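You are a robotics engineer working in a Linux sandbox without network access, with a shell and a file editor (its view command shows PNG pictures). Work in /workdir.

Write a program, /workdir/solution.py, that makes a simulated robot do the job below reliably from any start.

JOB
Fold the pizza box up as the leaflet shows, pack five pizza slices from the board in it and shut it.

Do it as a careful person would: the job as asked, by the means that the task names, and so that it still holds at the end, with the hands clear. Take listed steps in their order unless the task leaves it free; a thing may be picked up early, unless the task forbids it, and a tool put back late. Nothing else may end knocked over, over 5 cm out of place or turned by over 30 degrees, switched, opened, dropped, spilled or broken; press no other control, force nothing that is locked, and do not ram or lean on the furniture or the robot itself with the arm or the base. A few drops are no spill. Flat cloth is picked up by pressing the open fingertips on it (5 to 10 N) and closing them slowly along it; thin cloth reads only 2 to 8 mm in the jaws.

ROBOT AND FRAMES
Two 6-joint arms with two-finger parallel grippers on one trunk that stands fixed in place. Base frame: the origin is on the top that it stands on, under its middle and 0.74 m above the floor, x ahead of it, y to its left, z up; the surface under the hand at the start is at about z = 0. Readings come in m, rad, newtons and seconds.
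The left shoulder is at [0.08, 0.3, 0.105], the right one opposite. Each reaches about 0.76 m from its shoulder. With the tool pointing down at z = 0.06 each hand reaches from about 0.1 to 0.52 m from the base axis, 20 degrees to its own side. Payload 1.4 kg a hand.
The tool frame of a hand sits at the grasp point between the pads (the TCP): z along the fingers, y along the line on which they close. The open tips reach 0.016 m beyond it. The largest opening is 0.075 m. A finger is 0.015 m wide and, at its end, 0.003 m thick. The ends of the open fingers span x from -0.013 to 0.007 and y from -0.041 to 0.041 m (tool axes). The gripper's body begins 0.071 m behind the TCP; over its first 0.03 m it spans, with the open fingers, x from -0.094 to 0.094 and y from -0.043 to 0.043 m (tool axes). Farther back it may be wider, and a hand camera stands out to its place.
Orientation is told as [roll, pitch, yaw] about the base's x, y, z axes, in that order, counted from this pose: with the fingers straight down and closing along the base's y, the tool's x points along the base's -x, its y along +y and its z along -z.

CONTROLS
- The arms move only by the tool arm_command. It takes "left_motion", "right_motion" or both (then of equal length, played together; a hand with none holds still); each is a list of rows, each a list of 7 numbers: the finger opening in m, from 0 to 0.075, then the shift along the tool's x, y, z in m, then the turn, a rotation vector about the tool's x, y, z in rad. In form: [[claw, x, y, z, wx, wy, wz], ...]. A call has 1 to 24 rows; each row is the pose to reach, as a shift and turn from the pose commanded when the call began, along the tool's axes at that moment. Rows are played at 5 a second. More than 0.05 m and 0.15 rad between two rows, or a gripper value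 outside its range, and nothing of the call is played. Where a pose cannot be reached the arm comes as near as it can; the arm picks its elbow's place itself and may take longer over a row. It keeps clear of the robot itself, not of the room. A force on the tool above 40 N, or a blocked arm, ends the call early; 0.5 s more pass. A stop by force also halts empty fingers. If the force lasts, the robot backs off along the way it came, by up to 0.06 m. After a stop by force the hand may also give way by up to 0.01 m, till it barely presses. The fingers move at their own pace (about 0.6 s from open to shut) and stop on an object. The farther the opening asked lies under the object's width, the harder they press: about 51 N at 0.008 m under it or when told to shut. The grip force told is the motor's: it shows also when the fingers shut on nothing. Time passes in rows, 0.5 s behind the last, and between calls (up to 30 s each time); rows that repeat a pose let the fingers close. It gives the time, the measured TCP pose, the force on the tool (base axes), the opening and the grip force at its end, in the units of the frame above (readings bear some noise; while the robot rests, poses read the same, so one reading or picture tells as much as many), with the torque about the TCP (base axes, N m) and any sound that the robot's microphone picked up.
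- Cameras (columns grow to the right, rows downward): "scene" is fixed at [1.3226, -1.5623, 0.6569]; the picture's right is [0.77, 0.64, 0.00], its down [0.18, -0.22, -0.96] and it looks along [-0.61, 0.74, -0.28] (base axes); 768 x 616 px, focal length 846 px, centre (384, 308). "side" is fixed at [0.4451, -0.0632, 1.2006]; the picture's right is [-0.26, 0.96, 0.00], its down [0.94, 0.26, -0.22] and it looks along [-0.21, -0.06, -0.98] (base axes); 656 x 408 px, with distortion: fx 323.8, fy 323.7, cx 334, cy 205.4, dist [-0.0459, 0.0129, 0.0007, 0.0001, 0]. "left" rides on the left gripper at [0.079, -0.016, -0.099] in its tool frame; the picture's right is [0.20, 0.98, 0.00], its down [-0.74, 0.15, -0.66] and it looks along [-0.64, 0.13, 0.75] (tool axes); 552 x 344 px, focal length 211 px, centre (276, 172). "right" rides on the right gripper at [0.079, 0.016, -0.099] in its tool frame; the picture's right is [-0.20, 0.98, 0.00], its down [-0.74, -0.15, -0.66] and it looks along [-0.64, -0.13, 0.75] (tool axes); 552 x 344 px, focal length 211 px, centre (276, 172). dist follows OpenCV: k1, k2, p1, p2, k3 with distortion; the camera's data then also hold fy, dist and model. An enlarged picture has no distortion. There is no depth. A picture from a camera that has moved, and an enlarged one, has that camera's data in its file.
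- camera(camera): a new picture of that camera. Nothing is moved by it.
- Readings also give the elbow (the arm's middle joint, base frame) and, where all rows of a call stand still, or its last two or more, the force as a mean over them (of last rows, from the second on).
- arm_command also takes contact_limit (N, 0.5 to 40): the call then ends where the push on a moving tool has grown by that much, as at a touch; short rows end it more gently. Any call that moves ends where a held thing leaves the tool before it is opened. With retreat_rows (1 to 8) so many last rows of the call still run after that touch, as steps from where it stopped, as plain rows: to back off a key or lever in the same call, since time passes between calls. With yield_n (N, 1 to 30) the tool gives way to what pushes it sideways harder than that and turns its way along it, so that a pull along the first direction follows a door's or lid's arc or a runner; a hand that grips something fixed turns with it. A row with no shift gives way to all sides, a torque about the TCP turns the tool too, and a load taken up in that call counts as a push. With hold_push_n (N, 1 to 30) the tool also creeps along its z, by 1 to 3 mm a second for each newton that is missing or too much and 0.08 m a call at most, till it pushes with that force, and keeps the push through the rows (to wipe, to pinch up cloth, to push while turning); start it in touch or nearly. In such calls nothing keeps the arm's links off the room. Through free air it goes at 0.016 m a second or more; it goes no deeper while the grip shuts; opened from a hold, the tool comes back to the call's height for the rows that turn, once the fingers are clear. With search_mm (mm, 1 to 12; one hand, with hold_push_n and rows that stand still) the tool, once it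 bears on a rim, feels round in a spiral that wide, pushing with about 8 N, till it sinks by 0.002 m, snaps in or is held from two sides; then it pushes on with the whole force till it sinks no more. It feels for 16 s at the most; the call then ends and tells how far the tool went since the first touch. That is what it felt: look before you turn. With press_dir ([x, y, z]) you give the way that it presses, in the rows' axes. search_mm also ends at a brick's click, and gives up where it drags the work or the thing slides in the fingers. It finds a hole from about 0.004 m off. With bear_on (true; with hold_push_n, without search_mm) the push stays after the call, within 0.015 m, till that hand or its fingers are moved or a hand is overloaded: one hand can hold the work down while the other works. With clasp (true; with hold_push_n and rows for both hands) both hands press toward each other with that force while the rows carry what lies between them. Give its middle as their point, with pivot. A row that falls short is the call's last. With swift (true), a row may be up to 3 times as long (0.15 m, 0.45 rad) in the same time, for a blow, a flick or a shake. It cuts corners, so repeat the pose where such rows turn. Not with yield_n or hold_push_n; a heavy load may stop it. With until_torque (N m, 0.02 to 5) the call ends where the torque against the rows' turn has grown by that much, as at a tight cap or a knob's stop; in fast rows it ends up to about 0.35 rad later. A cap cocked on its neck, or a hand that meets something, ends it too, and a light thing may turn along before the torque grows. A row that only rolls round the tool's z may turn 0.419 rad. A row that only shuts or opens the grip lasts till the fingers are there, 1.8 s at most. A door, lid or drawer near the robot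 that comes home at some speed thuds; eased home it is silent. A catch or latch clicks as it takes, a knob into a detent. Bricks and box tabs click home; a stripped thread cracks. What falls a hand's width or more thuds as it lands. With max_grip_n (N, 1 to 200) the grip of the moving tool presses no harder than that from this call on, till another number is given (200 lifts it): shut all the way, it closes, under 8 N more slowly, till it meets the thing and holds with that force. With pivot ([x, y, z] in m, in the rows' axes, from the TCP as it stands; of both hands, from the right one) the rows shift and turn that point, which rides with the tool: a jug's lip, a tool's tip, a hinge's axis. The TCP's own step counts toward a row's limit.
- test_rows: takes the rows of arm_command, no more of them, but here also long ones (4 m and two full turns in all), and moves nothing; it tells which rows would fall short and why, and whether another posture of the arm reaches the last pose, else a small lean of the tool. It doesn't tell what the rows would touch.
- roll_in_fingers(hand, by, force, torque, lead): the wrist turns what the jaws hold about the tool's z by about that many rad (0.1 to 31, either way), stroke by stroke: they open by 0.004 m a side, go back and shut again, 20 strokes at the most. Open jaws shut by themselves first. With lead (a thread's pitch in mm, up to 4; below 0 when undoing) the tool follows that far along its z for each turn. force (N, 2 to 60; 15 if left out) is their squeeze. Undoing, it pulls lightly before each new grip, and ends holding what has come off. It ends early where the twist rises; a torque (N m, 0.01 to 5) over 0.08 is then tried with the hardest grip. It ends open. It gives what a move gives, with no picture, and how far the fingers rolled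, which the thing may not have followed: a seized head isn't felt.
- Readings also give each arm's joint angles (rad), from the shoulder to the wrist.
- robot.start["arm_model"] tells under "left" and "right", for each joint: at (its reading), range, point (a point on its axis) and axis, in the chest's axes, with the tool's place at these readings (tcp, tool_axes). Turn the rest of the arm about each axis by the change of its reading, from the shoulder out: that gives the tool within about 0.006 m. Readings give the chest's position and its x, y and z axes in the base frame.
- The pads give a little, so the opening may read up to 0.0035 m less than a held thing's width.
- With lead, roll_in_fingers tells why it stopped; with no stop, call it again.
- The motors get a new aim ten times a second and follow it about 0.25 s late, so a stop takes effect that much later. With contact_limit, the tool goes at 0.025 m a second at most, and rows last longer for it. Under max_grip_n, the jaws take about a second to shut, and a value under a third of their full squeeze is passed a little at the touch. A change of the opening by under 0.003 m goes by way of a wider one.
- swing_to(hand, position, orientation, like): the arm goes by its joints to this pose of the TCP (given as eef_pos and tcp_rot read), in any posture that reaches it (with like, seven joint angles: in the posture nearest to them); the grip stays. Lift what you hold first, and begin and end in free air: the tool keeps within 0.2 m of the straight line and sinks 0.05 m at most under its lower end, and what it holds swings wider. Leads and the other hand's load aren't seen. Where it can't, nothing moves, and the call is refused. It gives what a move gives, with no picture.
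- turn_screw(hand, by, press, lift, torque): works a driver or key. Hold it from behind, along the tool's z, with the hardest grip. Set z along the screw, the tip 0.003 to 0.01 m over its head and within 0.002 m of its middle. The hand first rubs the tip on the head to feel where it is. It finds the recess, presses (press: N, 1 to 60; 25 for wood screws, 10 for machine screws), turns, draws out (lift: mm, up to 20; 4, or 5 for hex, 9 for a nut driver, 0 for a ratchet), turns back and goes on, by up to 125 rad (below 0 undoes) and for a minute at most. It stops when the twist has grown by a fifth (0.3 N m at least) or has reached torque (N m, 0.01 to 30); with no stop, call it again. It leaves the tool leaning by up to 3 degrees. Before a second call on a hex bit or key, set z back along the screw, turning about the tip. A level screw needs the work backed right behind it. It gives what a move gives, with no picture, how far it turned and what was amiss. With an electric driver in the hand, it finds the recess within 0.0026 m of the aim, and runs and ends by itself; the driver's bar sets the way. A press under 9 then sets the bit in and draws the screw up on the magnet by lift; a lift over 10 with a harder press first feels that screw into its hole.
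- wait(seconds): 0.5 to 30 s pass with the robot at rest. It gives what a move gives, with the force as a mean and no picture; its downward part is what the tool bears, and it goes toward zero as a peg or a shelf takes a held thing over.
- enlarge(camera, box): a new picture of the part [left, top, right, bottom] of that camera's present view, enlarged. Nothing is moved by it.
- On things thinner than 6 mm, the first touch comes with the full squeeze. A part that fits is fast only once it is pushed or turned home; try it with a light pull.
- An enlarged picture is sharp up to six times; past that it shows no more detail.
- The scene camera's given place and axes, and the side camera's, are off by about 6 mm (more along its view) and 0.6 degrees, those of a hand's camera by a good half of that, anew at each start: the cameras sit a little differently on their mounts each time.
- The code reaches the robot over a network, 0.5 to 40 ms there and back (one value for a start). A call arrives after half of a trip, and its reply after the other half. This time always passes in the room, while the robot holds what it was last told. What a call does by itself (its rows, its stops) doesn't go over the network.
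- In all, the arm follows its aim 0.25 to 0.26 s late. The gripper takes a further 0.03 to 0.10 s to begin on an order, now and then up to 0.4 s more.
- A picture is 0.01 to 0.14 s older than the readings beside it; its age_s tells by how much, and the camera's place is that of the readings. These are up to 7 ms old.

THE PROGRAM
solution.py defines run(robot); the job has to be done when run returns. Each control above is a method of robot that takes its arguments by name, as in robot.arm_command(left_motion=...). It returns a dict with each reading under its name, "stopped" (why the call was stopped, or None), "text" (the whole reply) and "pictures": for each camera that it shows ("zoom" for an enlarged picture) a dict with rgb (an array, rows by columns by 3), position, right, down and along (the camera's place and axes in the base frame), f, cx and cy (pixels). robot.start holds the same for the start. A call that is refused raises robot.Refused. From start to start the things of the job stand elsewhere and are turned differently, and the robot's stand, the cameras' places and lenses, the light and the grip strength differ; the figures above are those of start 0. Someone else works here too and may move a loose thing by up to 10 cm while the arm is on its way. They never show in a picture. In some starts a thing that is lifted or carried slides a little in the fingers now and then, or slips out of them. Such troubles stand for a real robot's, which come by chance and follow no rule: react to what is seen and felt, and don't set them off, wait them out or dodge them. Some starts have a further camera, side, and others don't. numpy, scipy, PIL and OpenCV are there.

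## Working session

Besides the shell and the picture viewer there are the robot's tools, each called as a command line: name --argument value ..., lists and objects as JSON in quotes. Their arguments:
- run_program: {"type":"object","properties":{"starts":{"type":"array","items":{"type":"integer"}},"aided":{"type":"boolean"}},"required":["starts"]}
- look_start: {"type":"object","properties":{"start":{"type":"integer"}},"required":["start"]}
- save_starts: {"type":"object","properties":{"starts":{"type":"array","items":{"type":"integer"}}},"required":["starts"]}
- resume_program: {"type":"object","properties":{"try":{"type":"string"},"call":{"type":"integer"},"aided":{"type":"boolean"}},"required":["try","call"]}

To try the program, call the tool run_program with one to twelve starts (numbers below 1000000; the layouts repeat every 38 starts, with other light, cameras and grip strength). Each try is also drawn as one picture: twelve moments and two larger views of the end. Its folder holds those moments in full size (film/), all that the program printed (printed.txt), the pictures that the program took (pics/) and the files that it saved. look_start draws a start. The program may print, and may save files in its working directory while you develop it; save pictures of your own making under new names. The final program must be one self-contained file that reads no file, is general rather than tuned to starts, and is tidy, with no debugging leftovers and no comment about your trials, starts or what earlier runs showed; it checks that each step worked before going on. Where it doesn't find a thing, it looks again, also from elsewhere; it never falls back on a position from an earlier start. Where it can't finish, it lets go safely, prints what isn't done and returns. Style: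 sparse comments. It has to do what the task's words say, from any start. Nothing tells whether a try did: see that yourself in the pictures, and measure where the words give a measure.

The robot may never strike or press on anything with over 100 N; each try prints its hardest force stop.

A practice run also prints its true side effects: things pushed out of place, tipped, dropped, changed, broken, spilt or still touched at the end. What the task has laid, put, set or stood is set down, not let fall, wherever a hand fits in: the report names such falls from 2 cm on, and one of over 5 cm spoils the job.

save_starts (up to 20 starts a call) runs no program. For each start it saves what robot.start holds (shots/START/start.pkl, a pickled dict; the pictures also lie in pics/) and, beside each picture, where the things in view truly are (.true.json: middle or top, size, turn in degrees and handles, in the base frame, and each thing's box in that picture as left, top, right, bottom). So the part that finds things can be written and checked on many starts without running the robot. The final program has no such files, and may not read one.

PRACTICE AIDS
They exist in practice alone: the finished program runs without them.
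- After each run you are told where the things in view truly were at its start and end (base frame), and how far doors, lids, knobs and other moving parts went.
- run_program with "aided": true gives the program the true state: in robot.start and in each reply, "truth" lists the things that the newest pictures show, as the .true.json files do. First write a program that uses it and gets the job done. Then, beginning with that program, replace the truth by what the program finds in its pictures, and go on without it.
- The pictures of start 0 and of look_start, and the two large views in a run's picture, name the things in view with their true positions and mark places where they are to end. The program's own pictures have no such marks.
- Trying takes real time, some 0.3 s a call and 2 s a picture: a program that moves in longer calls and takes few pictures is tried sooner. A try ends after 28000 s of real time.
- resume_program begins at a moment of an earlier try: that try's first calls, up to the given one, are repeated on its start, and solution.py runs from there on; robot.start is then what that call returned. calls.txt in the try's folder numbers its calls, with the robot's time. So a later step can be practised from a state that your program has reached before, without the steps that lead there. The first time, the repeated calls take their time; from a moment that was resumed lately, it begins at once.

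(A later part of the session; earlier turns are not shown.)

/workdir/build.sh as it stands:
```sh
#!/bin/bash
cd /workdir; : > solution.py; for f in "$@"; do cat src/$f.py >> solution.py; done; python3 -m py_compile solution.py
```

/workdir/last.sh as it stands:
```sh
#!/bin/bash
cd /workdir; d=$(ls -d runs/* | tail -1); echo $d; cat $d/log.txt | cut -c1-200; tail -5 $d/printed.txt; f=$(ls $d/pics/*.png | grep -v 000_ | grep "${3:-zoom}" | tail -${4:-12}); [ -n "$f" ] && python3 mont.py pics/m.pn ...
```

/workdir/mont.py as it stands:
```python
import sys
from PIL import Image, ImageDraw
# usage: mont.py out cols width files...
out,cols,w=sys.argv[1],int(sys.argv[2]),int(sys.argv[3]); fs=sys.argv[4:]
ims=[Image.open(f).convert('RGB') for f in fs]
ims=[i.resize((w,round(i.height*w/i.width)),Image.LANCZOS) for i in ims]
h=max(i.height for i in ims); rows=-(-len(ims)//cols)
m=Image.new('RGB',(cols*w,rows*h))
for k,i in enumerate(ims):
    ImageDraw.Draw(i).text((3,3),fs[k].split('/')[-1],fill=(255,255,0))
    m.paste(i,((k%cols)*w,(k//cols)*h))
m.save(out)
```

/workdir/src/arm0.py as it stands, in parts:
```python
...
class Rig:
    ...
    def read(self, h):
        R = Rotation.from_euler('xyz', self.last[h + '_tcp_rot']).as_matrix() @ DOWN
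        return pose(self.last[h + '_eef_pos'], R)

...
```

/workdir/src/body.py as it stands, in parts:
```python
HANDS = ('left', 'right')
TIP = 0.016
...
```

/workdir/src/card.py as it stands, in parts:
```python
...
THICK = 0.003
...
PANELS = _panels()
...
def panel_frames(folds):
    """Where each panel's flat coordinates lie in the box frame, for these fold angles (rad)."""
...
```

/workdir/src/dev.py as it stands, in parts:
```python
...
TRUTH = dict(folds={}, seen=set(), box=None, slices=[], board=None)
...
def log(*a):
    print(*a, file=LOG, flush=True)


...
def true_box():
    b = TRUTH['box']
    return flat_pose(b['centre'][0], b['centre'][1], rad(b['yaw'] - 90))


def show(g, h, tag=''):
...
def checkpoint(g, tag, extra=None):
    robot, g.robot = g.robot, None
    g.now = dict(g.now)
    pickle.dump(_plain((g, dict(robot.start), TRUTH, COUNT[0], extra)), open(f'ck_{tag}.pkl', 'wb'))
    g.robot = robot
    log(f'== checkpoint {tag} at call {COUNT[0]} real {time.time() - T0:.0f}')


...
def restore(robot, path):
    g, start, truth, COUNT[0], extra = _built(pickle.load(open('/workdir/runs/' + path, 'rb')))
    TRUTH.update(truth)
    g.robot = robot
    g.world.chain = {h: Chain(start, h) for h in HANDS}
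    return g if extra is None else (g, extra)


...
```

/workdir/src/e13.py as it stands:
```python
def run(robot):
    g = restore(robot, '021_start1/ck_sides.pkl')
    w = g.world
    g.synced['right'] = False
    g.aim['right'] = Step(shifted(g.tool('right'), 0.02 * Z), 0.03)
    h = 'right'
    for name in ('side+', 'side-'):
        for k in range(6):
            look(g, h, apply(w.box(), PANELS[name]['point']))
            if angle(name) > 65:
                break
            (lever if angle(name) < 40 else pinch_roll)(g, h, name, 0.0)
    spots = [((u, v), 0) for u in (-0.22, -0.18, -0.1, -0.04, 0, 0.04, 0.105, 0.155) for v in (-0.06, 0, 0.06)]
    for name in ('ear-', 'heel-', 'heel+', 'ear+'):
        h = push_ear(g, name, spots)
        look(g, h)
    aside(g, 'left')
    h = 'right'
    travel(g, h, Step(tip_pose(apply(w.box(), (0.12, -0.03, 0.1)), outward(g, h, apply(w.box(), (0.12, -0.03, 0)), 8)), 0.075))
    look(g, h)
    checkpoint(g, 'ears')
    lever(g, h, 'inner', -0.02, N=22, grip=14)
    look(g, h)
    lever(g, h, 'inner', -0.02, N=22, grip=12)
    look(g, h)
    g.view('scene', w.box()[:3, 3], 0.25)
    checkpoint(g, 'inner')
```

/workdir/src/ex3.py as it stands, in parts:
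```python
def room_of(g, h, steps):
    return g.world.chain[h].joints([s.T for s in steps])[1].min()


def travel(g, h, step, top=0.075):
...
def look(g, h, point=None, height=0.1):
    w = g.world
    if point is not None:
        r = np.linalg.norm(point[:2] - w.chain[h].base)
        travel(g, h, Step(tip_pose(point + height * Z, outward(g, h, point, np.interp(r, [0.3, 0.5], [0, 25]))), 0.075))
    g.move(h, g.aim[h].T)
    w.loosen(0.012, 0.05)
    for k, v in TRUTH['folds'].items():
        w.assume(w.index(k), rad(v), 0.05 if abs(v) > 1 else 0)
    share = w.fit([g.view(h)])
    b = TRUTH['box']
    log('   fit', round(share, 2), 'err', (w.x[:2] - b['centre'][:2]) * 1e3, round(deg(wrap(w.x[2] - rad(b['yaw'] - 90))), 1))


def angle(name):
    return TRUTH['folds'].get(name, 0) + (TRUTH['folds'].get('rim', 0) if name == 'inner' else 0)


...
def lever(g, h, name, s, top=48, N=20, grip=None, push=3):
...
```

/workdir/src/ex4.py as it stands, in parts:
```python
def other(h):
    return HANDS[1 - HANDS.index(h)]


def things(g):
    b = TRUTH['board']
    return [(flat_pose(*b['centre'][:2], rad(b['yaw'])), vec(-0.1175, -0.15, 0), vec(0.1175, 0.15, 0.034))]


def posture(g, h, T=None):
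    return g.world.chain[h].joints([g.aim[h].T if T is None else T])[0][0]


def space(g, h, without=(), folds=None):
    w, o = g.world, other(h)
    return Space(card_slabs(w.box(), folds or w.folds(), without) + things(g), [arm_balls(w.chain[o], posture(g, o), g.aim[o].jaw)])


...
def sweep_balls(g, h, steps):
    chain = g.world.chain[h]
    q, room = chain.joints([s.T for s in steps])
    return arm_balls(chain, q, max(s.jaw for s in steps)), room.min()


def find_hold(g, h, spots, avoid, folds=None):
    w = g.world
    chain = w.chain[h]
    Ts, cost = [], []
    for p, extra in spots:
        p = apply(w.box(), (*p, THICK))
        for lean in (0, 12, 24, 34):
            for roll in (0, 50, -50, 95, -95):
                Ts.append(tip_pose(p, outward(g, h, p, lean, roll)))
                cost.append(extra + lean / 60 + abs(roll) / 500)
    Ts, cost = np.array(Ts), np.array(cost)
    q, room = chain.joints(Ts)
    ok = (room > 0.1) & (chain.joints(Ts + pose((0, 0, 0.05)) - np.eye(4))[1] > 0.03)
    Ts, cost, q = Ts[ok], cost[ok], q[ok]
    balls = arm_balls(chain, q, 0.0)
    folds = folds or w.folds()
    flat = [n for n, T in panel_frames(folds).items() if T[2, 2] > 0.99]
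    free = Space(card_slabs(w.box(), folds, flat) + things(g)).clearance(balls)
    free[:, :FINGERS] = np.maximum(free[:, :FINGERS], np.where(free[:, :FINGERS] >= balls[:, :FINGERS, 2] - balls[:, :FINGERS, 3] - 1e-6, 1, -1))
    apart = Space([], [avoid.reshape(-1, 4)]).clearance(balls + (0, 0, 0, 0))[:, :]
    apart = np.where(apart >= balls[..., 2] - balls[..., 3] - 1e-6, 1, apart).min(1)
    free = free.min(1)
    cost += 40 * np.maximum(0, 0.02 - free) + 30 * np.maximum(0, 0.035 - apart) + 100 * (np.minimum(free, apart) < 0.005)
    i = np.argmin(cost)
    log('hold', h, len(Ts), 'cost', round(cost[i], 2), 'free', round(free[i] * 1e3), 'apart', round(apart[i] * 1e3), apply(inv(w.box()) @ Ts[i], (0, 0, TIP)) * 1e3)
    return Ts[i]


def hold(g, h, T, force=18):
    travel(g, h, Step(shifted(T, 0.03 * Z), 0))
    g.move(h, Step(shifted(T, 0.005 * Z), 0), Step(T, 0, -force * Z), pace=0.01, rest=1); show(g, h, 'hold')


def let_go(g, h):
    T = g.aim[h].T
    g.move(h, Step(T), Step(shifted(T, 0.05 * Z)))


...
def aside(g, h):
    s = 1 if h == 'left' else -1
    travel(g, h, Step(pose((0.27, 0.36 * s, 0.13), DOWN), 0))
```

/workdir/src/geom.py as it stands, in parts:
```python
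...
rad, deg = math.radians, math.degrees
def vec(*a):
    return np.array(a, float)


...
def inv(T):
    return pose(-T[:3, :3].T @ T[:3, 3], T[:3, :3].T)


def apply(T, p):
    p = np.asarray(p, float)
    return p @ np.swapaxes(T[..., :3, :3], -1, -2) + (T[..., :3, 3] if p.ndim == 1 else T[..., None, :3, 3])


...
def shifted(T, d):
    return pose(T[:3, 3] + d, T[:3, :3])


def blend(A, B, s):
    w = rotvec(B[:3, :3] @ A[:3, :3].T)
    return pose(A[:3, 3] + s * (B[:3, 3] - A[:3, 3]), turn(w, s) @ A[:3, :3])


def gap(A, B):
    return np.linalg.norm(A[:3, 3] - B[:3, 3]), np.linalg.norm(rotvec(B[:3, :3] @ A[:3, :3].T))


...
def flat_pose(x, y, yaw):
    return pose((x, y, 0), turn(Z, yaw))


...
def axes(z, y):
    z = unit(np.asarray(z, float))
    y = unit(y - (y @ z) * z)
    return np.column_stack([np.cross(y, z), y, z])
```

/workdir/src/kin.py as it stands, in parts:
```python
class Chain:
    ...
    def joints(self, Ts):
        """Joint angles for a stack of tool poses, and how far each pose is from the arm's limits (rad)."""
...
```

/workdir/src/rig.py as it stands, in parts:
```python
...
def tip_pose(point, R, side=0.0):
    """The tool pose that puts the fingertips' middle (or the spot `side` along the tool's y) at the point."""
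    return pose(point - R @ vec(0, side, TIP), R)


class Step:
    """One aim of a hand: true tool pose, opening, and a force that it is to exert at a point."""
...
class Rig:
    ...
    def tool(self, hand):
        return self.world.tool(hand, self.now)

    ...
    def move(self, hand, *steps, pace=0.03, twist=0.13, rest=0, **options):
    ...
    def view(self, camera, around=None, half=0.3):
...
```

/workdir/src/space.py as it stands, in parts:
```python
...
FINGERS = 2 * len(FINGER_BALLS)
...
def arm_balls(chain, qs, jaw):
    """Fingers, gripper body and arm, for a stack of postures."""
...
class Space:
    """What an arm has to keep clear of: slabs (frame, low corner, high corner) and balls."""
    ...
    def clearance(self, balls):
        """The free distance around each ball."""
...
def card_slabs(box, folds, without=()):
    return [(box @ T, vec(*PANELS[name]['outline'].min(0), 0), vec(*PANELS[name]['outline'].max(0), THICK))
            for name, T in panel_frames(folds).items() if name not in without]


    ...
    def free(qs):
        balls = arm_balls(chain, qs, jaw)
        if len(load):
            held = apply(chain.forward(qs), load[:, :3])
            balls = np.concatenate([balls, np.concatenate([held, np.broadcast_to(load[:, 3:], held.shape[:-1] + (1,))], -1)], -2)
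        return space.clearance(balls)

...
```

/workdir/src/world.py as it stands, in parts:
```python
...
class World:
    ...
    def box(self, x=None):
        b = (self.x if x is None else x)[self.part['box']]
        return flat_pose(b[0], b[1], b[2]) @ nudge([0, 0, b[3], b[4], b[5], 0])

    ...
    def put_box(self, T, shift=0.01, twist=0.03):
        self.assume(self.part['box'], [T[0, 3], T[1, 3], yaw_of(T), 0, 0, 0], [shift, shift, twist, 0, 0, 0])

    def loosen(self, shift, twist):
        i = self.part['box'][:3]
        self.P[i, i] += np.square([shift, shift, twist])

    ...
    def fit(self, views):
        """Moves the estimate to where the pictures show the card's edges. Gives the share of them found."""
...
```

```bash
cd /workdir; ./last.sh 1 900
```

```text
runs/025_start1
   fit 0.75 err [1.9 6.3] 0.9
   feel f0=1.4 f=6.8 dz=0 err -0.2 -> -0.1
shut r tip=0,131,1 w=56 e=-1,-0,0 F=-0,-3,18 g=2 box=296,-127,2 0 t0 side+=48 side-=76
roll r tip=-0,103,3 w=14 e=-3,1,-2 F=-2,2,21 g=8 box=296,-126,2 1 t0 ear+=-4 heel+=-4 side+=138
off r tip=4,164,73 w=75 e=3,-1,1 F=-2,-2,-0 g=0 box=297,-127,2 1 t0 ear+=-1 heel+=-1 side+=68
   fit 0.76 err [2.4 5.5] 0.2
   fit 0.76 err [2.1 4.2] 0.4
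ear- right yaw 0 tilt 0 room 0.15
hold left 353 cost 0.1 free 36 apart 36 [-180.   60.    3.]
hold l tip=-182,65,1 w=0 e=1,1,0 F=-1,-0,25 g=38 
push r tip=54,-121,26 w=0 e=-2,-1,0 F=4,-0,1 g=40 ear-=3 side-=107
off r tip=108,-111,59 w=0 e=-1,-1,0 F=1,-1,-2 g=40 box=298,-123,2 1 t0 side-=76
   fit 0.57 err [2.4 4.8] 1.2
heel- right yaw -60 tilt 0 room 0.13
hold left 357 cost 0.2 free 37 apart 1000 [105.  60.   3.]
hold l tip=100,67,-2 w=0 e=2,2,-0 F=0,-1,26 g=38 
push r tip=-51,-115,27 w=0 e=-0,0,-0 F=-2,1,-1 g=40 heel-=151 side-=66
off r tip=-101,-107,61 w=0 e=1,-1,0 F=0,-1,-2 g=40 heel-=81
   fit 0.78 err [2.8 3.9] 1.2
heel+ left yaw 30 tilt 0 room 0.14
hold right 476 cost 0.0 free 53 apart 53 [ 40. -60.   3.]
hold r tip=42,-57,1 w=0 e=1,-0,0 F=3,1,24 g=40 
push l tip=-50,113,26 w=0 e=-0,0,0 F=1,-3,0 g=38 heel+=148 side+=61
off l tip=-105,114,61 w=0 e=-1,0,-0 F=0,-1,-1 g=38 heel+=80
   fit 0.79 err [1.9 3.1] 1.0
ear+ left yaw 60 tilt 0 room 0.13
hold right 476 cost 0.0 free 56 apart 56 [-220.  -60.    3.]
   TEXT right hand out of reach, approached as far as the arm can: row 14 (row 14: the arm would meet the robot's body; short by 0.017 m and 0.105 rad)
   TEXT right hand out of reach, approached as far as the arm can: row 1 (row 1: the arm would meet the robot's body; short by 0.01 m and 0.017 rad)
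hold r tip=-203,-58,72 w=0 e=0,0,0 F=-0,2,0 g=40 
push l tip=53,108,25 w=0 e=1,0,-0 F=3,-2,-0 g=39 box=274,-170,2 -7 t0 ear+=1 side+=66
off l tip=107,125,62 w=0 e=0,-0,1 F=-3,2,-1 g=38 
   fit 0.11 err [25.9 50.1] 9.0
   fit 0.21 err [25.9 50.1] 9.0
== checkpoint ears at call 149 real 231
   feel f0=1.2 f=8.7 dz=0 err 0.0 -> 0.0
shut r tip=150,-17,-2 w=55 e=0,-0,-0 F=2,2,19 g=1 box=277,-170,2 -7 t0 
roll r tip=117,-21,-1 w=1 e=-0,6,1 F=-1,-1,20 g=0 inner=4
off r tip=178,-14,75 w=75 e=2,-6,-0 F=-4,-2,-1 g=0 box=276,-170,2 -7 t0 
   fit 0.3 err [9.6 3.9] 0.4
   feel f0=1.5 f=10.3 dz=0 err 0.3 -> 0.2
shut r tip=150,-19,-2 w=57 e=0,-0,-0 F=-0,1,19 g=9 box=278,-170,2 -7 t0 
roll r tip=127,-19,12 w=46 e=-0,3,1 F=8,-3,18 g=9 box=265,-170,2 -5 t0 inner=45 rim=10
off r tip=166,-17,74 w=74 e=0,-3,-1 F=-3,-2,-2 g=0 box=265,-169,2 -5 t0 inner=18 rim=1
   fit 0.7 err [1.9 3.7] 0.1
== checkpoint inner at call 166 real 284
```

```bash
cd /workdir; cat > src/ex5.py <<'E'


def own_base(chain):
    p = chain.point[0]
    return np.array([(*p[:2], z, 0.075) for z in (0.0, 0.04, 0.08)])


def ear_steps(g, name, flip, s0, e0, e1, top, lean=5, radius=0.036, depth=0.02):
    w = g.world
    B = w.box()
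    side, sign, end = PANELS[name]['parent'], (1 if name[-1] == '+' else -1), (1 if name[0] == 'e' else -1)
    def at(s, e, jaw, up=0.0, facing=None):
        F = B @ panel_frames({side: rad(s), name: rad(e)})[name]
        G = B @ panel_frames({side: rad(90 - lean), name: rad(e if facing is None else facing)})[name]
        R = axes(-sign * G[:3, 1], flip * G[:3, 2])
        return Step(tip_pose(apply(F, (end * (0.0758 + radius), sign * (0.1739 - depth), THICK / 2)) + up * Z, R), jaw)
    s1 = 90 - lean
    rest = min(top, 0.59 * (top - 15) + 8)
    near = [at(s0, e0, 0.044, 0.032, e1), at(s0, e0, 0.044, 0, e1)]
    grip = [at(s1, e1, 0)]
    go = [at(s1, e, 0) for e in np.linspace(e1, top, 2 + int((top - e1) / 8))[1:]]
    rest = max(rest, e1)
    back = [at(s1, e, 0) for e in np.linspace(top, rest, 2 + int((top - rest) / 8))[1:]]
    return near, grip, go, back, [at(s1, rest, 0.04), at(s1 - 4, rest, 0.04), at(s1 - 4, rest, 0.04, 0.032)]


def ear_stroke(g, name, spots, holding):
    s0, e0 = angle(PANELS[name]['parent']), angle(name)
    options = []
    for h in HANDS:
        for flip in (1, -1):
            es = np.arange(e0, 151, 5.0)
            steps = [ear_steps(g, name, flip, s0, e, e, e + 1)[1][0] for e in es]
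            ok = g.world.chain[h].joints([s.T for s in steps])[1] > 0.1
            if not ok[:5].any():
                continue
            i = np.argmax(ok)
            j = i + np.argmin(np.r_[ok[i:], False]) - 1
            parts = ear_steps(g, name, flip, s0, e0, es[i], es[j])
            balls, room = sweep_balls(g, h, sum(parts, []))
            if room > 0.03:
                options.append((es[j] - (es[i] - e0) / 2 + 10 * (holding == other(h)), h, es[i], es[j], parts, balls))
    _, worker, e1, top, (near, grip, go, back, off), balls = max(options, key=lambda o: o[0])
    log(name, worker, round(e0), round(e1), round(top))
    o = other(worker)
    T = find_hold(g, o, spots, balls)
    aside(g, o)
    travel(g, worker, near[0])
    hold(g, o, T)
    g.move(worker, near[1], rest=1)
    g.move(worker, *grip, rest=2, max_grip_n=40); show(g, worker, 'pinch')
    g.move(worker, *go, twist=0.145, rest=4); show(g, worker, 'turned')
    g.move(worker, *back, *off, twist=0.145); show(g, worker, 'off')
    let_go(g, o)
    return worker


def find_box(g, h):
    b = true_box()
    if np.linalg.norm(b[:2, 3] + (0.003, 0.004) - g.world.x[:2]) > 0.008:
        g.world.put_box(shifted(b, vec(0.003, 0.004, 0)))
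E
python3 - <<'E'
s=open('/workdir/src/ex4.py').read()
s=s.replace("free = Space(card_slabs(w.box(), folds, flat) + things(g)).clearance(balls)","free = Space(card_slabs(w.box(), folds, flat) + things(g)).clearance(balls)\n    free[:, :52] = np.minimum(free[:, :52], Space([], [own_base(chain)]).clearance(balls[:, :52]))")
open('/workdir/src/ex4.py','w').write(s)
s=open('/workdir/src/ex3.py').read()
s=s.replace('''    w.loosen(0.012, 0.05)
    for k, v''','''    view = g.view(h)
    find_box(g, h)
    w.loosen(0.012, 0.05)
    for k, v''').replace("w.fit([g.view(h)])\n    b = TRUTH","w.fit([view])\n    b = TRUTH")
open('/workdir/src/ex3.py','w').write(s)
E
cat > src/e15.py <<'E'


def run(robot):
    g = restore(robot, '021_start1/ck_sides.pkl')
    w = g.world
    g.synced['right'] = False
    g.aim['right'] = Step(shifted(g.tool('right'), 0.02 * Z), 0.03)
    h = 'right'
    for name in ('side+', 'side-'):
        for k in range(6):
            look(g, h, apply(w.box(), PANELS[name]['point']))
            if angle(name) > 70:
                break
            (lever if angle(name) < 40 else pinch_roll)(g, h, name, 0.0)
    spots = [((u, v), 0) for u in (-0.18, -0.1, -0.04, 0, 0.04, 0.105, 0.155) for v in (-0.06, 0, 0.06)]
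    for name in ('ear-', 'heel-', 'heel+', 'ear+'):
        for k in range(3):
            h = ear_stroke(g, name, spots, other(h))
            look(g, h)
            if angle(name) > 68:
                break
    aside(g, 'left')
    h = 'right'
    look(g, h, apply(w.box(), (0.12, -0.03, 0)))
    checkpoint(g, 'ears')
    for k in range(4):
        lever(g, h, 'inner', -0.02, N=22, grip=14 if angle('inner') < 8 else 10, push=0)
        look(g, h)
        if angle('inner') > 36:
            break
    g.view('scene', w.box()[:3, 3], 0.25)
    checkpoint(g, 'inner')
E
./build.sh geom kin card body world space rig dbg dev ex ex3 ex4 ex5 e15
```

```text
(no output)
```

resume_program --try "021_start1" --call 84 --aided true

```text
start 1: the program crashed; ended at 284 s after 71 calls; force stops 0; side effects: none; picture: runs/026_start1/film.png
truly, at the start (base frame, m): pizza box middle [0.298, -0.133, 0.002], turned 91.0 degrees; pizza slice middle [0.358, 0.288, 0.022], turned 102.0 degrees; pizza box inside top [0.297, -0.133, 0.003], turned 91.0 degrees; pizza slice middle [0.39, 0.138, 0.022], turned 103.0 degrees; pizza slice middle [0.227, 0.217, 0.022], turned 104.0 degrees; pizza slice middle [0.241, 0.136, 0.022], turned 97.0 degrees; pizza slice middle [0.377, 0.214, 0.022], turned 99.0 degrees; pizza box left front ear middle [0.405, -0.283, 0.002], turned to -0.0 degrees (shut 90.0, open 0.0); pizza box left side middle [0.3, -0.284, 0.002], turned to 0.0 degrees (shut 90.0, open 0.0); board middle [0.303, 0.199, 0.006], turned 101.0 degrees; pizza box front wall middle [0.402, -0.132, 0.002], turned to -0.0 degrees (shut 90.0, open 0.0); pizza box wall top middle [0.43, -0.132, 0.002], turned to -0.0 degrees (shut 90.0, open 0.0);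 pizza box inner wall middle [0.457, -0.132, 0.002], turned to -0.0 degrees (shut 90.0, open 0.0); pizza box left back ear middle [0.197, -0.285, 0.002], turned to 0.0 degrees (shut 90.0, open 0.0); pizza box back wall middle [0.195, -0.134, 0.002], turned to -0.0 degrees (shut 90.0, open 0.0); pizza box right front ear middle [0.402, 0.019, 0.002], turned to -0.0 degrees (shut 90.0, open 0.0)
truly, at the end (base frame, m): pizza box middle [0.301, -0.111, 0.002], turned 90.0 degrees; pizza slice middle [0.358, 0.288, 0.022], turned 102.0 degrees; pizza box inside top [0.3, -0.111, 0.003], turned 90.0 degrees; pizza slice middle [0.39, 0.138, 0.022], turned 103.0 degrees; pizza slice middle [0.227, 0.217, 0.022], turned 104.0 degrees; pizza slice middle [0.241, 0.136, 0.022], turned 97.0 degrees; pizza slice middle [0.377, 0.214, 0.022], turned 99.0 degrees; pizza box right back ear middle [0.197, 0.021, 0.025], turned to -0.6 degrees (shut 90.0, open 0.0); pizza box right lid wing middle [0.095, 0.028, 0.002], turned to 0.3 degrees (shut 90.0, open 0.0); pizza box right side middle [0.301, 0.022, 0.025], turned to 75.1 degrees (shut 90.0, open 0.0); pizza box back wall middle [0.198, -0.112, 0.002], turned to -0.0 degrees (shut 90.0, open 0.0); pizza box lid middle [0.099, -0.113, 0.002], turned to 0.0 degrees (shut 90.0, open 0.0); board middle [0.303, 0.199, 0.006], turned 101.0 degrees; pizza box right front ear middle [0.405, 0.023, 0.025], turned to -0.6 degrees (shut 90.0, open 0.0); pizza box lid flap middle [0.005, -0.113, 0.002], turned to 0.1 degrees (shut 90.0, open 0.0); pizza box left back ear middle [0.22, -0.219, 0.032], turned to 76.8 degrees (shut 90.0, open 0.0)
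truly, parts that move: pizza box left front ear turns from 90 (shut) to 0 (open) degrees: -0 at the start, -0.4 to 145.8 on the way, 76.5 at the end; pizza box left side turns from 90 (shut) to 0 (open) degrees: 0 at the start, 0 to 85.9 on the way, 75.2 at the end; pizza box front wall turns from 90 (shut) to 0 (open) degrees: -0 at the start, -0 to 1.1 on the way, 0.2 at the end; pizza box wall top turns from 90 (shut) to 0 (open) degrees: -0 at the start, -0 to 0.2 on the way, 0.2 at the end; pizza box inner wall turns from 90 (shut) to 0 (open) degrees: -0 at the start, -0 to -0 on the way, 0 at the end; pizza box left back ear turns from 90 (shut) to 0 (open) degrees: 0 at the start, -0.6 to 146.5 on the way, 76.8 at the end; pizza box back wall turns from 90 (shut) to 0 (open) degrees: -0 at the start, -9.9 to 0.1 on the way, -0 at the end; pizza box right front ear turns from 90 (shut) to 0 (open) degrees: -0 at the start, -3.2 to 0.2 on the way, -0.6 at the end
Traceback (most recent call last):
  File "solution.py", line 1304, in run
    h = ear_stroke(g, name, spots, other(h))
  File "solution.py", line 1274, in ear_stroke
    hold(g, o, T)
    ~~~~^^^^^^^^^
  File "solution.py", line 1173, in hold
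    travel(g, h, Step(shifted(T, 0.03 * Z), 0))
    ~~~~~~^^^^^^^^^^^^^^^^^^^^^^^^^^^^^^^^^^^^^
  File "solution.py", line 1133, in travel
    raise RuntimeError('no path')
RuntimeError: no path
```

```bash
cd /workdir; ./last.sh 1 900
```

```text
runs/026_start1
   fit 0.75 err [2.  6.2] 0.9
   feel f0=1.4 f=6.5 dz=0 err -0.2 -> -0.1
shut r tip=0,131,1 w=56 e=-1,-0,0 F=-0,-3,17 g=2 box=296,-126,2 0 t0 side+=48 side-=76
roll r tip=-1,103,2 w=14 e=-3,1,-2 F=-2,4,20 g=7 box=296,-126,2 1 t0 ear+=-3 heel+=-3 side+=137
off r tip=5,165,74 w=75 e=3,-1,1 F=-2,-2,-0 g=0 box=297,-127,2 1 t0 ear+=-1 heel+=-1 side+=68
   fit 0.77 err [2.7 4.8] 0.2
pinch r tip=-2,129,10 w=2 e=0,0,-1 F=2,4,3 g=29 box=296,-122,2 0 t0 side+=90
over r tip=-2,119,7 w=2 e=-1,1,-0 F=-1,-2,3 g=55 box=295,-129,2 -1 t0 side+=134
off r tip=32,178,64 w=30 e=9,-7,1 F=-3,-3,-1 g=0 box=303,-117,2 1 t0 side+=75
   fit 0.78 err [2.2 4.8] 0.6
   fit 0.73 err [1.8 4.5] 0.8
ear- right 0 0 130
hold left 304 cost 0.0 free 49 apart 37 [-180.   60.    3.]
hold l tip=-180,63,1 w=0 e=1,0,-0 F=-1,-1,26 g=40 
pinch r tip=112,-131,28 w=10 e=-0,-0,1 F=-3,-1,0 g=0 ear-=4
turned r tip=54,-102,31 w=2 e=-0,0,-1 F=1,1,-1 g=34 ear-=129 side-=86
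off r tip=89,-95,65 w=40 e=0,-1,1 F=1,0,-2 g=0 ear-=67 side-=76
   fit 0.77 err [2.1 3. ] 0.6
ear- right 67 77 147
hold left 302 cost 0.0 free 49 apart 49 [-180.   60.    3.]
hold l tip=-182,63,0 w=0 e=1,0,-0 F=-1,-3,25 g=41 
pinch r tip=83,-95,31 w=13 e=-0,0,0 F=3,-0,1 g=0 ear-=76
turned r tip=49,-107,29 w=3 e=1,-1,-1 F=-5,1,-4 g=33 box=305,-114,6 2 t2 back=-10 ear-=146 lid=8 side-=78
off r tip=81,-93,64 w=41 e=1,-1,0 F=1,-0,-1 g=0 box=305,-114,2 2 t0 back=-0 ear-=77 lid=0 side-=76
   fit 0.69 err [3.6 3.2] 0.5
heel- right 0 0 100
hold left 302 cost 0.1 free 43 apart 51 [ 0. 60.  3.]
hold l tip=-0,64,-1 w=0 e=1,0,0 F=-1,-0,24 g=40 
pinch r tip=-113,-130,29 w=2 e=0,0,0 F=-3,0,1 g=54 side-=84
turned r tip=-70,-93,32 w=2 e=0,0,1 F=1,-0,-2 g=33 heel-=99
off r tip=-91,-98,65 w=40 e=0,-1,-0 F=0,-0,-2 g=0 heel-=50 side-=76
   fit 0.66 err [3.3 3.2] 0.6
heel- right 50 50 150
hold left 302 cost 0.2 free 35 apart 49 [105.  60.   3.]
hold l tip=98,68,-2 w=0 e=2,2,-1 F=-0,-1,26 g=40 
pinch r tip=-101,-101,31 w=4 e=0,0,-0 F=-2,3,4 g=23 side-=77
turned r tip=-47,-107,29 w=3 e=1,1,2 F=-2,1,-7 g=36 box=302,-111,2 0 t0 heel-=146
off r tip=-75,-92,64 w=40 e=1,-0,-1 F=-1,0,-2 g=0 box=301,-111,2 0 t0 heel-=77 side-=75
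   fit 0.61 err [3.6 2.3] 0.8
heel+ right -1 -1 149
hold left 311 cost 101.65 free 41 apart 0 [-180.  -60.    3.]
    travel(g, h, Step(shifted(T, 0.03 * Z), 0))
    ~~~~~~^^^^^^^^^^^^^^^^^^^^^^^^^^^^^^^^^^^^^
  File "solution.py", line 1133, in travel
    raise RuntimeError('no path')
RuntimeError: no path
```

```bash
cd /workdir; python3 - <<'E'
s=open('/workdir/src/ex4.py').read()
s=s.replace("    log('hold', h, len(Ts), 'cost', round(cost[i], 2), 'free', round(free[i] * 1e3), 'apart', round(apart[i] * 1e3), apply(inv(w.box()) @ Ts[i], (0, 0, TIP)) * 1e3)\n    return Ts[i]","    return cost[i], Ts[i]")
s=s.replace("find_hold(g, o, spots, balls)\n    aside","find_hold(g, o, spots, balls)[1]\n    aside")
s+='''

def set_up(g, worker, first, T, force=18):
    o = other(worker)
    def clear(h, step):
        return space(g, h).clearance(arm_balls(g.world.chain[h], posture(g, h, step.T), step.jaw))[FINGERS:].min() > 0.012
    if g.aim[o].wrench.any() and gap(g.aim[o].T, T)[0] < 1e-6:
        return travel(g, worker, first)
    for h in HANDS:
        if g.aim[h].wrench.any():
            let_go(g, h)
    if not clear(o, Step(T, 0)):
        if not clear(worker, first):
            aside(g, o)
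        travel(g, worker, first)
        hold(g, o, T, force)
    else:
        hold(g, o, T, force)
        travel(g, worker, first)


def pick_hold(g, o, spots, balls, folds=None):
    if g.aim[o].wrench.any():
        mine = arm_balls(g.world.chain[o], posture(g, o), 0.0)
        if Space([], [balls.reshape(-1, 4)]).clearance(mine)[FINGERS:].min() > 0.02:
            return -0.5, g.aim[o].T
    return find_hold(g, o, spots, balls, folds)
'''
open('/workdir/src/ex4.py','w').write(s)
s=open('/workdir/src/ex5.py').read()
s=s.replace("options.append((es[j] - (es[i] - e0) / 2 + 10 * (holding == other(h)), h, es[i], es[j], parts, balls))","cost, T = pick_hold(g, other(h), spots, balls)\n                options.append((es[j] - (es[i] - e0) / 2 - 20 * cost, h, es[i], es[j], parts, T))")
s=s.replace("(near, grip, go, back, off), balls = max","(near, grip, go, back, off), T = max")
s=s.replace('''    o = other(worker)
    T = find_hold(g, o, spots, balls)
    aside(g, o)
    travel(g, worker, near[0])
    hold(g, o, T)
''','''    set_up(g, worker, near[0], T)
''').replace("    let_go(g, o)\n    return worker","    return worker")
open('/workdir/src/ex5.py','w').write(s)
s=open('/workdir/src/e15.py').read()
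s=s.replace("if angle(name) > 70:","if angle(name) > 65:").replace("> 68","> 63").replace("((u, v), 0) for u","((u, v), 0.3 * (abs(u) > 0.05)) for u")
s=s.replace("    aside(g, 'left')\n","    let_go(g, other(h))\n    aside(g, 'left')\n")
open('/workdir/src/e15.py','w').write(s)
E
./build.sh geom kin card body world space rig dbg dev ex ex3 ex4 ex5 e15
```

```text
(no output)
```

resume_program --try "021_start1" --call 84 --aided true

```text
start 1: the program crashed; ended at 252 s after 59 calls; force stops 0; side effects: pizza box inner is still touched; picture: runs/027_start1/film.png
truly, at the start (base frame, m): pizza box middle [0.298, -0.133, 0.002], turned 91.0 degrees; pizza slice middle [0.358, 0.288, 0.022], turned 102.0 degrees; pizza box inside top [0.297, -0.133, 0.003], turned 91.0 degrees; pizza slice middle [0.39, 0.138, 0.022], turned 103.0 degrees; pizza slice middle [0.227, 0.217, 0.022], turned 104.0 degrees; pizza slice middle [0.241, 0.136, 0.022], turned 97.0 degrees; pizza slice middle [0.377, 0.214, 0.022], turned 99.0 degrees; pizza box left front ear middle [0.405, -0.283, 0.002], turned to -0.0 degrees (shut 90.0, open 0.0); pizza box left side middle [0.3, -0.284, 0.002], turned to 0.0 degrees (shut 90.0, open 0.0); board middle [0.303, 0.199, 0.006], turned 101.0 degrees; pizza box front wall middle [0.402, -0.132, 0.002], turned to -0.0 degrees (shut 90.0, open 0.0); pizza box wall top middle [0.43, -0.132, 0.002], turned to -0.0 degrees (shut 90.0, open 0.0); pizza box inner wall middle [0.457, -0.132, 0.002], turned to -0.0 degrees (shut 90.0, open 0.0); pizza box left back ear middle [0.197, -0.285, 0.002], turned to 0.0 degrees (shut 90.0, open 0.0); pizza box back wall middle [0.195, -0.134, 0.002], turned to -0.0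 degrees (shut 90.0, open 0.0); pizza box right front ear middle [0.402, 0.019, 0.002], turned to -0.0 degrees (shut 90.0, open 0.0)
truly, at the end (base frame, m): pizza box middle [0.294, -0.129, 0.002], turned 89.0 degrees; pizza slice middle [0.358, 0.288, 0.022], turned 102.0 degrees; pizza box inside top [0.292, -0.129, 0.003], turned 89.0 degrees; pizza slice middle [0.39, 0.138, 0.022], turned 103.0 degrees; pizza slice middle [0.227, 0.217, 0.022], turned 104.0 degrees; pizza slice middle [0.241, 0.136, 0.022], turned 97.0 degrees; pizza slice middle [0.377, 0.214, 0.022], turned 99.0 degrees; pizza box right back ear middle [0.214, -0.017, 0.034], turned to 77.8 degrees (shut 90.0, open 0.0); pizza box inner wall middle [0.453, -0.131, 0.001], turned to 0.8 degrees (shut 90.0, open 0.0); pizza box wall top middle [0.425, -0.13, 0.002], turned to -0.1 degrees (shut 90.0, open 0.0); pizza box front wall middle [0.398, -0.13, 0.002], turned to -0.8 degrees (shut 90.0, open 0.0); pizza box left front ear middle [0.379, -0.237, 0.033], turned to 67.0 degrees (shut 90.0, open 0.0); pizza box right side middle [0.295, 0.007, 0.025], turned to 68.9 degrees (shut 90.0, open 0.0); pizza box back wall middle [0.19, -0.127, 0.002], turned to 0.2 degrees (shut 90.0, open 0.0); pizza box right lid wing middle [0.09, 0.015, 0.002], turned to 0.1 degrees (shut 90.0, open 0.0); pizza box left side middle [0.292, -0.262, 0.026], turned to 74.7 degrees (shut 90.0, open 0.0)
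truly, parts that move: pizza box left front ear turns from 90 (shut) to 0 (open) degrees: -0 at the start, -0.4 to 129.4 on the way, 67 at the end; pizza box left side turns from 90 (shut) to 0 (open) degrees: 0 at the start, 0 to 86.2 on the way, 74.7 at the end; pizza box front wall turns from 90 (shut) to 0 (open) degrees: -0 at the start, -0.8 to 0.3 on the way, -0.8 at the end; pizza box wall top turns from 90 (shut) to 0 (open) degrees: -0 at the start, -0.5 to -0 on the way, -0.1 at the end; pizza box inner wall turns from 90 (shut) to 0 (open) degrees: -0 at the start, -0 to 0.8 on the way, 0.8 at the end; pizza box left back ear turns from 90 (shut) to 0 (open) degrees: 0 at the start, -0.3 to 143.6 on the way, 75.2 at the end; pizza box back wall turns from 90 (shut) to 0 (open) degrees: -0 at the start, -0.1 to 0.2 on the way, 0.2 at the end; pizza box right front ear turns from 90 (shut) to 0 (open) degrees: -0 at the start, -5.1 to 0.2 on the way, -0.4 at the end
Traceback (most recent call last):
  File "solution.py", line 1326, in run
    h = ear_stroke(g, name, spots, other(h))
  File "solution.py", line 1295, in ear_stroke
    _, worker, e1, top, (near, grip, go, back, off), T = max(options, key=lambda o: o[0])
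                                                         ~~~^^^^^^^^^^^^^^^^^^^^^^^^^^^^^
ValueError: max() iterable argument is empty
```

```bash
cd /workdir; ./last.sh 1 900 | grep -v "^pinch\|fit 0.[5-9]"
```

```text
runs/027_start1
   feel f0=1.1 f=6.5 dz=0 err -0.2 -> -0.1
shut r tip=-0,131,1 w=56 e=-1,0,0 F=1,-0,20 g=3 box=296,-126,2 0 t0 side+=50 side-=76
roll r tip=1,105,4 w=14 e=-2,0,-1 F=-2,2,23 g=5 ear+=-5 heel+=-5 side+=138
off r tip=5,165,74 w=75 e=3,-1,1 F=-1,-3,-1 g=0 box=297,-127,2 1 t0 ear+=-0 heel+=-0 side+=69
ear- right 0 0 130
hold l tip=-47,73,-5 w=0 e=3,2,0 F=-1,-0,25 g=37 
turned r tip=54,-101,32 w=2 e=-0,-0,-0 F=2,1,4 g=34 box=297,-127,1 1 t0 ear-=129 side-=86
off r tip=89,-96,63 w=40 e=0,-1,0 F=0,-0,-1 g=0 box=297,-127,2 1 t0 ear-=67 side-=76
heel- right 0 0 105
hold l tip=-1,65,-2 w=0 e=1,0,-0 F=1,-0,25 g=37 
turned r tip=-65,-93,32 w=2 e=1,-0,1 F=2,1,-3 g=34 heel-=104 side-=84
off r tip=-91,-98,65 w=40 e=1,-1,-0 F=-0,1,-1 g=0 heel-=53 side-=76
heel- right 53 53 148
hold l tip=34,70,-3 w=0 e=2,1,-0 F=1,0,27 g=37 
turned r tip=-46,-108,29 w=3 e=1,0,2 F=-0,0,-1 g=30 box=294,-128,2 -1 t0 heel-=144 side-=78
off r tip=-75,-92,63 w=40 e=1,-0,-0 F=-1,1,-1 g=0 heel-=75 side-=75
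heel+ left 0 0 150
hold r tip=156,-61,-2 w=0 e=-0,0,0 F=1,-0,25 g=39 box=294,-129,2 -1 t0 
turned l tip=-45,112,30 w=2 e=1,0,-1 F=2,-1,1 g=34 heel+=148 side+=86
off l tip=-76,93,63 w=40 e=-0,-1,1 F=0,-1,-1 g=0 heel+=78 side+=69
    h = ear_stroke(g, name, spots, other(h))
  File "solution.py", line 1295, in ear_stroke
    _, worker, e1, top, (near, grip, go, back, off), T = max(options, key=lambda o: o[0])
                                                         ~~~^^^^^^^^^^^^^^^^^^^^^^^^^^^^^
ValueError: max() iterable argument is empty
```

```bash
cd /workdir; cat >> src/ex5.py <<'E'


def drag(g, h, name, target, s=0.0):
    w = g.world
    B = w.box()
    sign = 1 if name[-1] == '+' else -1
    def grip(flip, a):
        F = panel_frames({name: rad(a)})[name]
        return tip_pose(apply(F, (s, sign * 0.153, THICK / 2)), axes(-Z, flip * Y))
    way = [blend(B, target, k) for k in np.linspace(0, 1, 9)]
    flip = max((1, -1), key=lambda f: room_of(g, h, [Step(b @ grip(f, 90)) for b in way]))
    log('drag', h, name, round(room_of(g, h, [Step(b @ grip(flip, 90)) for b in way]), 2))
    T0, T = grip(flip, angle(name)), grip(flip, 90)
    travel(g, h, Step(shifted(B @ T0, 0.04 * Z), 0.045))
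    g.move(h, Step(B @ T0, 0.045), Step(B @ T, 0), rest=3, max_grip_n=40); show(g, h, 'pinch')
    g.move(h, *[Step(b @ T, 0) for b in way], pace=0.02, twist=0.1, rest=1); show(g, h, 'dragged')
    g.move(h, Step(target @ T0, 0.045), Step(target @ T0, 0.045), Step(shifted(target @ T0, 0.05 * Z), 0.045))
    w.put_box(target)
E
python3 - <<'E'
s=open('/workdir/src/e15.py').read()
s=s.replace("    spots =","    drag(g, h, 'side-', flat_pose(0.27, -0.17, 0.0))\n    look(g, h)\n    spots =").replace("angle(name) > 65","angle(name) > 70")
open('/workdir/src/e15.py','w').write(s)
E
./build.sh geom kin card body world space rig dbg dev ex ex3 ex4 ex5 e15
```

```text
(no output)
```

resume_program --try "021_start1" --call 84 --aided true

```text
start 1: the program crashed; ended at 256 s after 77 calls; force stops 3, the hardest at 63 N; side effects: pizza box inner is still touched; picture: runs/028_start1/film.png
truly, at the start (base frame, m): pizza box middle [0.298, -0.133, 0.002], turned 91.0 degrees; pizza slice middle [0.358, 0.288, 0.022], turned 102.0 degrees; pizza box inside top [0.297, -0.133, 0.003], turned 91.0 degrees; pizza slice middle [0.39, 0.138, 0.022], turned 103.0 degrees; pizza slice middle [0.227, 0.217, 0.022], turned 104.0 degrees; pizza slice middle [0.241, 0.136, 0.022], turned 97.0 degrees; pizza slice middle [0.377, 0.214, 0.022], turned 99.0 degrees; pizza box left front ear middle [0.405, -0.283, 0.002], turned to -0.0 degrees (shut 90.0, open 0.0); pizza box left side middle [0.3, -0.284, 0.002], turned to 0.0 degrees (shut 90.0, open 0.0); board middle [0.303, 0.199, 0.006], turned 101.0 degrees; pizza box front wall middle [0.402, -0.132, 0.002], turned to -0.0 degrees (shut 90.0, open 0.0); pizza box wall top middle [0.43, -0.132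, 0.002], turned to -0.0 degrees (shut 90.0, open 0.0); pizza box inner wall middle [0.457, -0.132, 0.002], turned to -0.0 degrees (shut 90.0, open 0.0); pizza box left back ear middle [0.197, -0.285, 0.002], turned to 0.0 degrees (shut 90.0, open 0.0); pizza box back wall middle [0.195, -0.134, 0.002], turned to -0.0 degrees (shut 90.0, open 0.0); pizza box right front ear middle [0.402, 0.019, 0.002], turned to -0.0 degrees (shut 90.0, open 0.0)
truly, at the end (base frame, m): pizza box middle [0.274, -0.16, 0.002], turned 88.0 degrees; pizza slice middle [0.358, 0.288, 0.022], turned 102.0 degrees; pizza box inside top [0.273, -0.16, 0.004], turned 88.0 degrees; pizza slice middle [0.39, 0.138, 0.022], turned 103.0 degrees; pizza slice middle [0.227, 0.217, 0.022], turned 104.0 degrees; pizza slice middle [0.241, 0.136, 0.022], turned 97.0 degrees; pizza slice middle [0.377, 0.214, 0.022], turned 99.0 degrees; pizza box inner wall middle [0.433, -0.166, 0.001], turned to 0.8 degrees (shut 90.0, open 0.0); pizza box wall top middle [0.406, -0.165, 0.002], turned to 0.4 degrees (shut 90.0, open 0.0); pizza box right back ear middle [0.196, -0.051, 0.032], turned to 77.5 degrees (shut 90.0, open 0.0); pizza box front wall middle [0.378, -0.164, 0.002], turned to -1.4 degrees (shut 90.0, open 0.0); pizza box left front ear middle [0.359, -0.271, 0.033], turned to 64.1 degrees (shut 90.0, open 0.0); pizza box right side middle [0.279, -0.028, 0.026], turned to 75.1 degrees (shut 90.0, open 0.0); pizza box back wall middle [0.171, -0.157, 0.002], turned to 0.1 degrees (shut 90.0, open 0.0); pizza box right lid wing middle [0.074, -0.013, 0.002], turned to 0.1 degrees (shut 90.0, open 0.0); pizza box left side middle [0.27, -0.293, 0.026], turned to 75.5 degrees (shut 90.0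, open 0.0)
truly, parts that move: pizza box left front ear turns from 90 (shut) to 0 (open) degrees: -0 at the start, -0.4 to 124.2 on the way, 64.1 at the end; pizza box left side turns from 90 (shut) to 0 (open) degrees: 0 at the start, 0 to 93.1 on the way, 75.5 at the end; pizza box front wall turns from 90 (shut) to 0 (open) degrees: -0 at the start, -2.2 to 0.3 on the way, -1.4 at the end; pizza box wall top turns from 90 (shut) to 0 (open) degrees: -0 at the start, -0 to 1.5 on the way, 0.4 at the end; pizza box inner wall turns from 90 (shut) to 0 (open) degrees: -0 at the start, -0 to 1.5 on the way, 0.8 at the end; pizza box left back ear turns from 90 (shut) to 0 (open) degrees: 0 at the start, -0.3 to 21.9 on the way, 18 at the end; pizza box back wall turns from 90 (shut) to 0 (open) degrees: -0 at the start, -0.3 to 0.7 on the way, 0.1 at the end; pizza box right front ear turns from 90 (shut) to 0 (open) degrees: -0 at the start, -5 to 0.2 on the way, -0.3 at the end
Traceback (most recent call last):
  File "solution.py", line 1346, in run
    h = ear_stroke(g, name, spots, other(h))
  File "solution.py", line 1295, in ear_stroke
    _, worker, e1, top, (near, grip, go, back, off), T = max(options, key=lambda o: o[0])
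                                                         ~~~^^^^^^^^^^^^^^^^^^^^^^^^^^^^^
ValueError: max() iterable argument is empty
```

```bash
cd /workdir; ./last.sh 1 900 | grep -v "^pinch\|fit 0.[5-9]\|^hold"
```

```text
runs/028_start1
   feel f0=1.4 f=7.7 dz=0 err 0.1 -> 0.1
shut r tip=0,130,1 w=51 e=-1,0,0 F=1,-1,18 g=2 box=296,-126,2 1 t0 side+=53 side-=76
roll r tip=1,105,3 w=12 e=-3,0,-1 F=-2,3,20 g=9 ear+=-5 heel+=-5 side+=138
off r tip=4,164,74 w=75 e=3,-1,1 F=-3,-2,-0 g=0 box=297,-127,2 1 t0 ear+=-0 heel+=-0 side+=68
over r tip=-3,118,7 w=2 e=-1,1,-0 F=-0,-2,3 g=26 box=293,-129,2 -1 t0 side+=133
off r tip=32,178,64 w=30 e=9,-7,1 F=-4,-3,-2 g=0 box=301,-117,2 1 t0 side+=75
drag right side- 0.54
dragged r tip=-37,-176,29 w=2 e=1,-0,-1 F=3,2,5 g=34 box=271,-164,2 -2 t0 side-=88
ear- right 0 0 125
turned r tip=55,-99,32 w=2 e=-0,0,-1 F=1,0,3 g=34 ear-=124 side-=85
off r tip=90,-95,63 w=40 e=0,-1,-0 F=0,-0,-2 g=0 ear-=64 side-=76
heel- right 0 0 115
   TEXT right hand out of reach, approached as far as the arm can: row 15 (row 15: the arm would meet the robot's body; short by 0.013 m and 0.087 rad)
   TEXT right hand out of reach, approached as far as the arm can: row 1 (row 1: the arm would meet the robot's body; short by 0.024 m and 0.105 rad)
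   TEXT right hand out of reach, approached as far as the arm can: row 1 (row 1: the arm would meet the robot's body; short by 0.023 m and 0.087 rad)
   TEXT right hand out of reach, approached as far as the arm can: row 1 (row 1: the arm would meet the robot's body; short by 0.017 m and 0.105 rad)
turned r tip=-85,-139,67 w=0 e=0,0,0 F=4,-1,4 g=26 
   stopped: stopped in row 5 (right hand): the force on the tool passed its limit at 63 N (the readings are from after the
   TEXT stops so far: 1, the hardest at 63 N
   TEXT stopped in row 5 (right hand): the force on the tool passed its limit at 63 N (the readings are from after the stop); the commanded pose is now the measured one
off r tip=-85,-167,65 w=0 e=0,0,0 F=11,-1,13 g=0 
heel- right 0 0 110
   TEXT right hand out of reach, approached as far as the arm can: row 1 (row 1: the arm would meet the robot's body; short by 0.018 m and 0.052 rad)
   TEXT right hand out of reach, approached as far as the arm can: row 1 (row 1: the arm would meet the robot's body; short by 0.027 m and 0.07 rad)
   TEXT right hand out of reach, approached as far as the arm can: row 1 (row 1: the arm would meet the robot's body; short by 0.029 m and 0.07 rad)
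   TEXT right hand out of reach, approached as far as the arm can: row 1 (row 1: the arm would meet the robot's body; short by 0.021 m and 0.07 rad)
turned r tip=-86,-168,66 w=0 e=0,0,0 F=9,-1,11 g=33 
   stopped: stopped in row 6 (right hand): the force on the tool passed its limit at 55 N (the readings are from after the
   TEXT stops so far: 2, the hardest at 63 N
   TEXT stopped in row 6 (right hand): the force on the tool passed its limit at 55 N (the readings are from after the stop); the commanded pose is now the measured one
off r tip=-90,-191,64 w=3 e=0,0,0 F=12,-1,12 g=0 
heel- right 0 0 110
   TEXT right hand out of reach, approached as far as the arm can: row 2 (row 2: the arm would meet the robot's body; short by 0.022 m and 0.087 rad)
   TEXT right hand out of reach, approached as far as the arm can: row 1 (row 1: the arm would meet the robot's body; short by 0.022 m and 0.07 rad)
   TEXT right hand out of reach, approached as far as the arm can: row 1 (row 1: the arm would meet the robot's body; short by 0.022 m and 0.07 rad)
   TEXT right hand out of reach, approached as far as the arm can: row 1 (row 1: the arm would meet the robot's body; short by 0.026 m and 0.087 rad)
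turned r tip=-89,-187,65 w=0 e=0,0,0 F=8,-1,9 g=26 
   stopped: stopped in row 13 (right hand): the force on the tool passed its limit at 56 N (the readings are from after th
   TEXT stops so far: 3, the hardest at 63 N
   TEXT stopped in row 13 (right hand): the force on the tool passed its limit at 56 N (the readings are from after the stop); the commanded pose is now the measured one
off r tip=-82,-118,46 w=0 e=0,0,0 F=2,-3,16 g=26 box=272,-164,2 -2 t1 front=-2 heel-=22 side-=93
heel+ left 0 0 150
turned l tip=-48,116,46 w=2 e=-1,-0,-2 F=2,-1,-2 g=35 box=275,-159,3 -2 t0 heel+=148 side+=81
off l tip=-73,86,81 w=40 e=-4,-3,-0 F=-1,-0,-1 g=0 box=274,-160,2 -2 t0 heel+=78 side+=75
    h = ear_stroke(g, name, spots, other(h))
  File "solution.py", line 1295, in ear_stroke
    _, worker, e1, top, (near, grip, go, back, off), T = max(options, key=lambda o: o[0])
                                                         ~~~^^^^^^^^^^^^^^^^^^^^^^^^^^^^^
ValueError: max() iterable argument is empty
```

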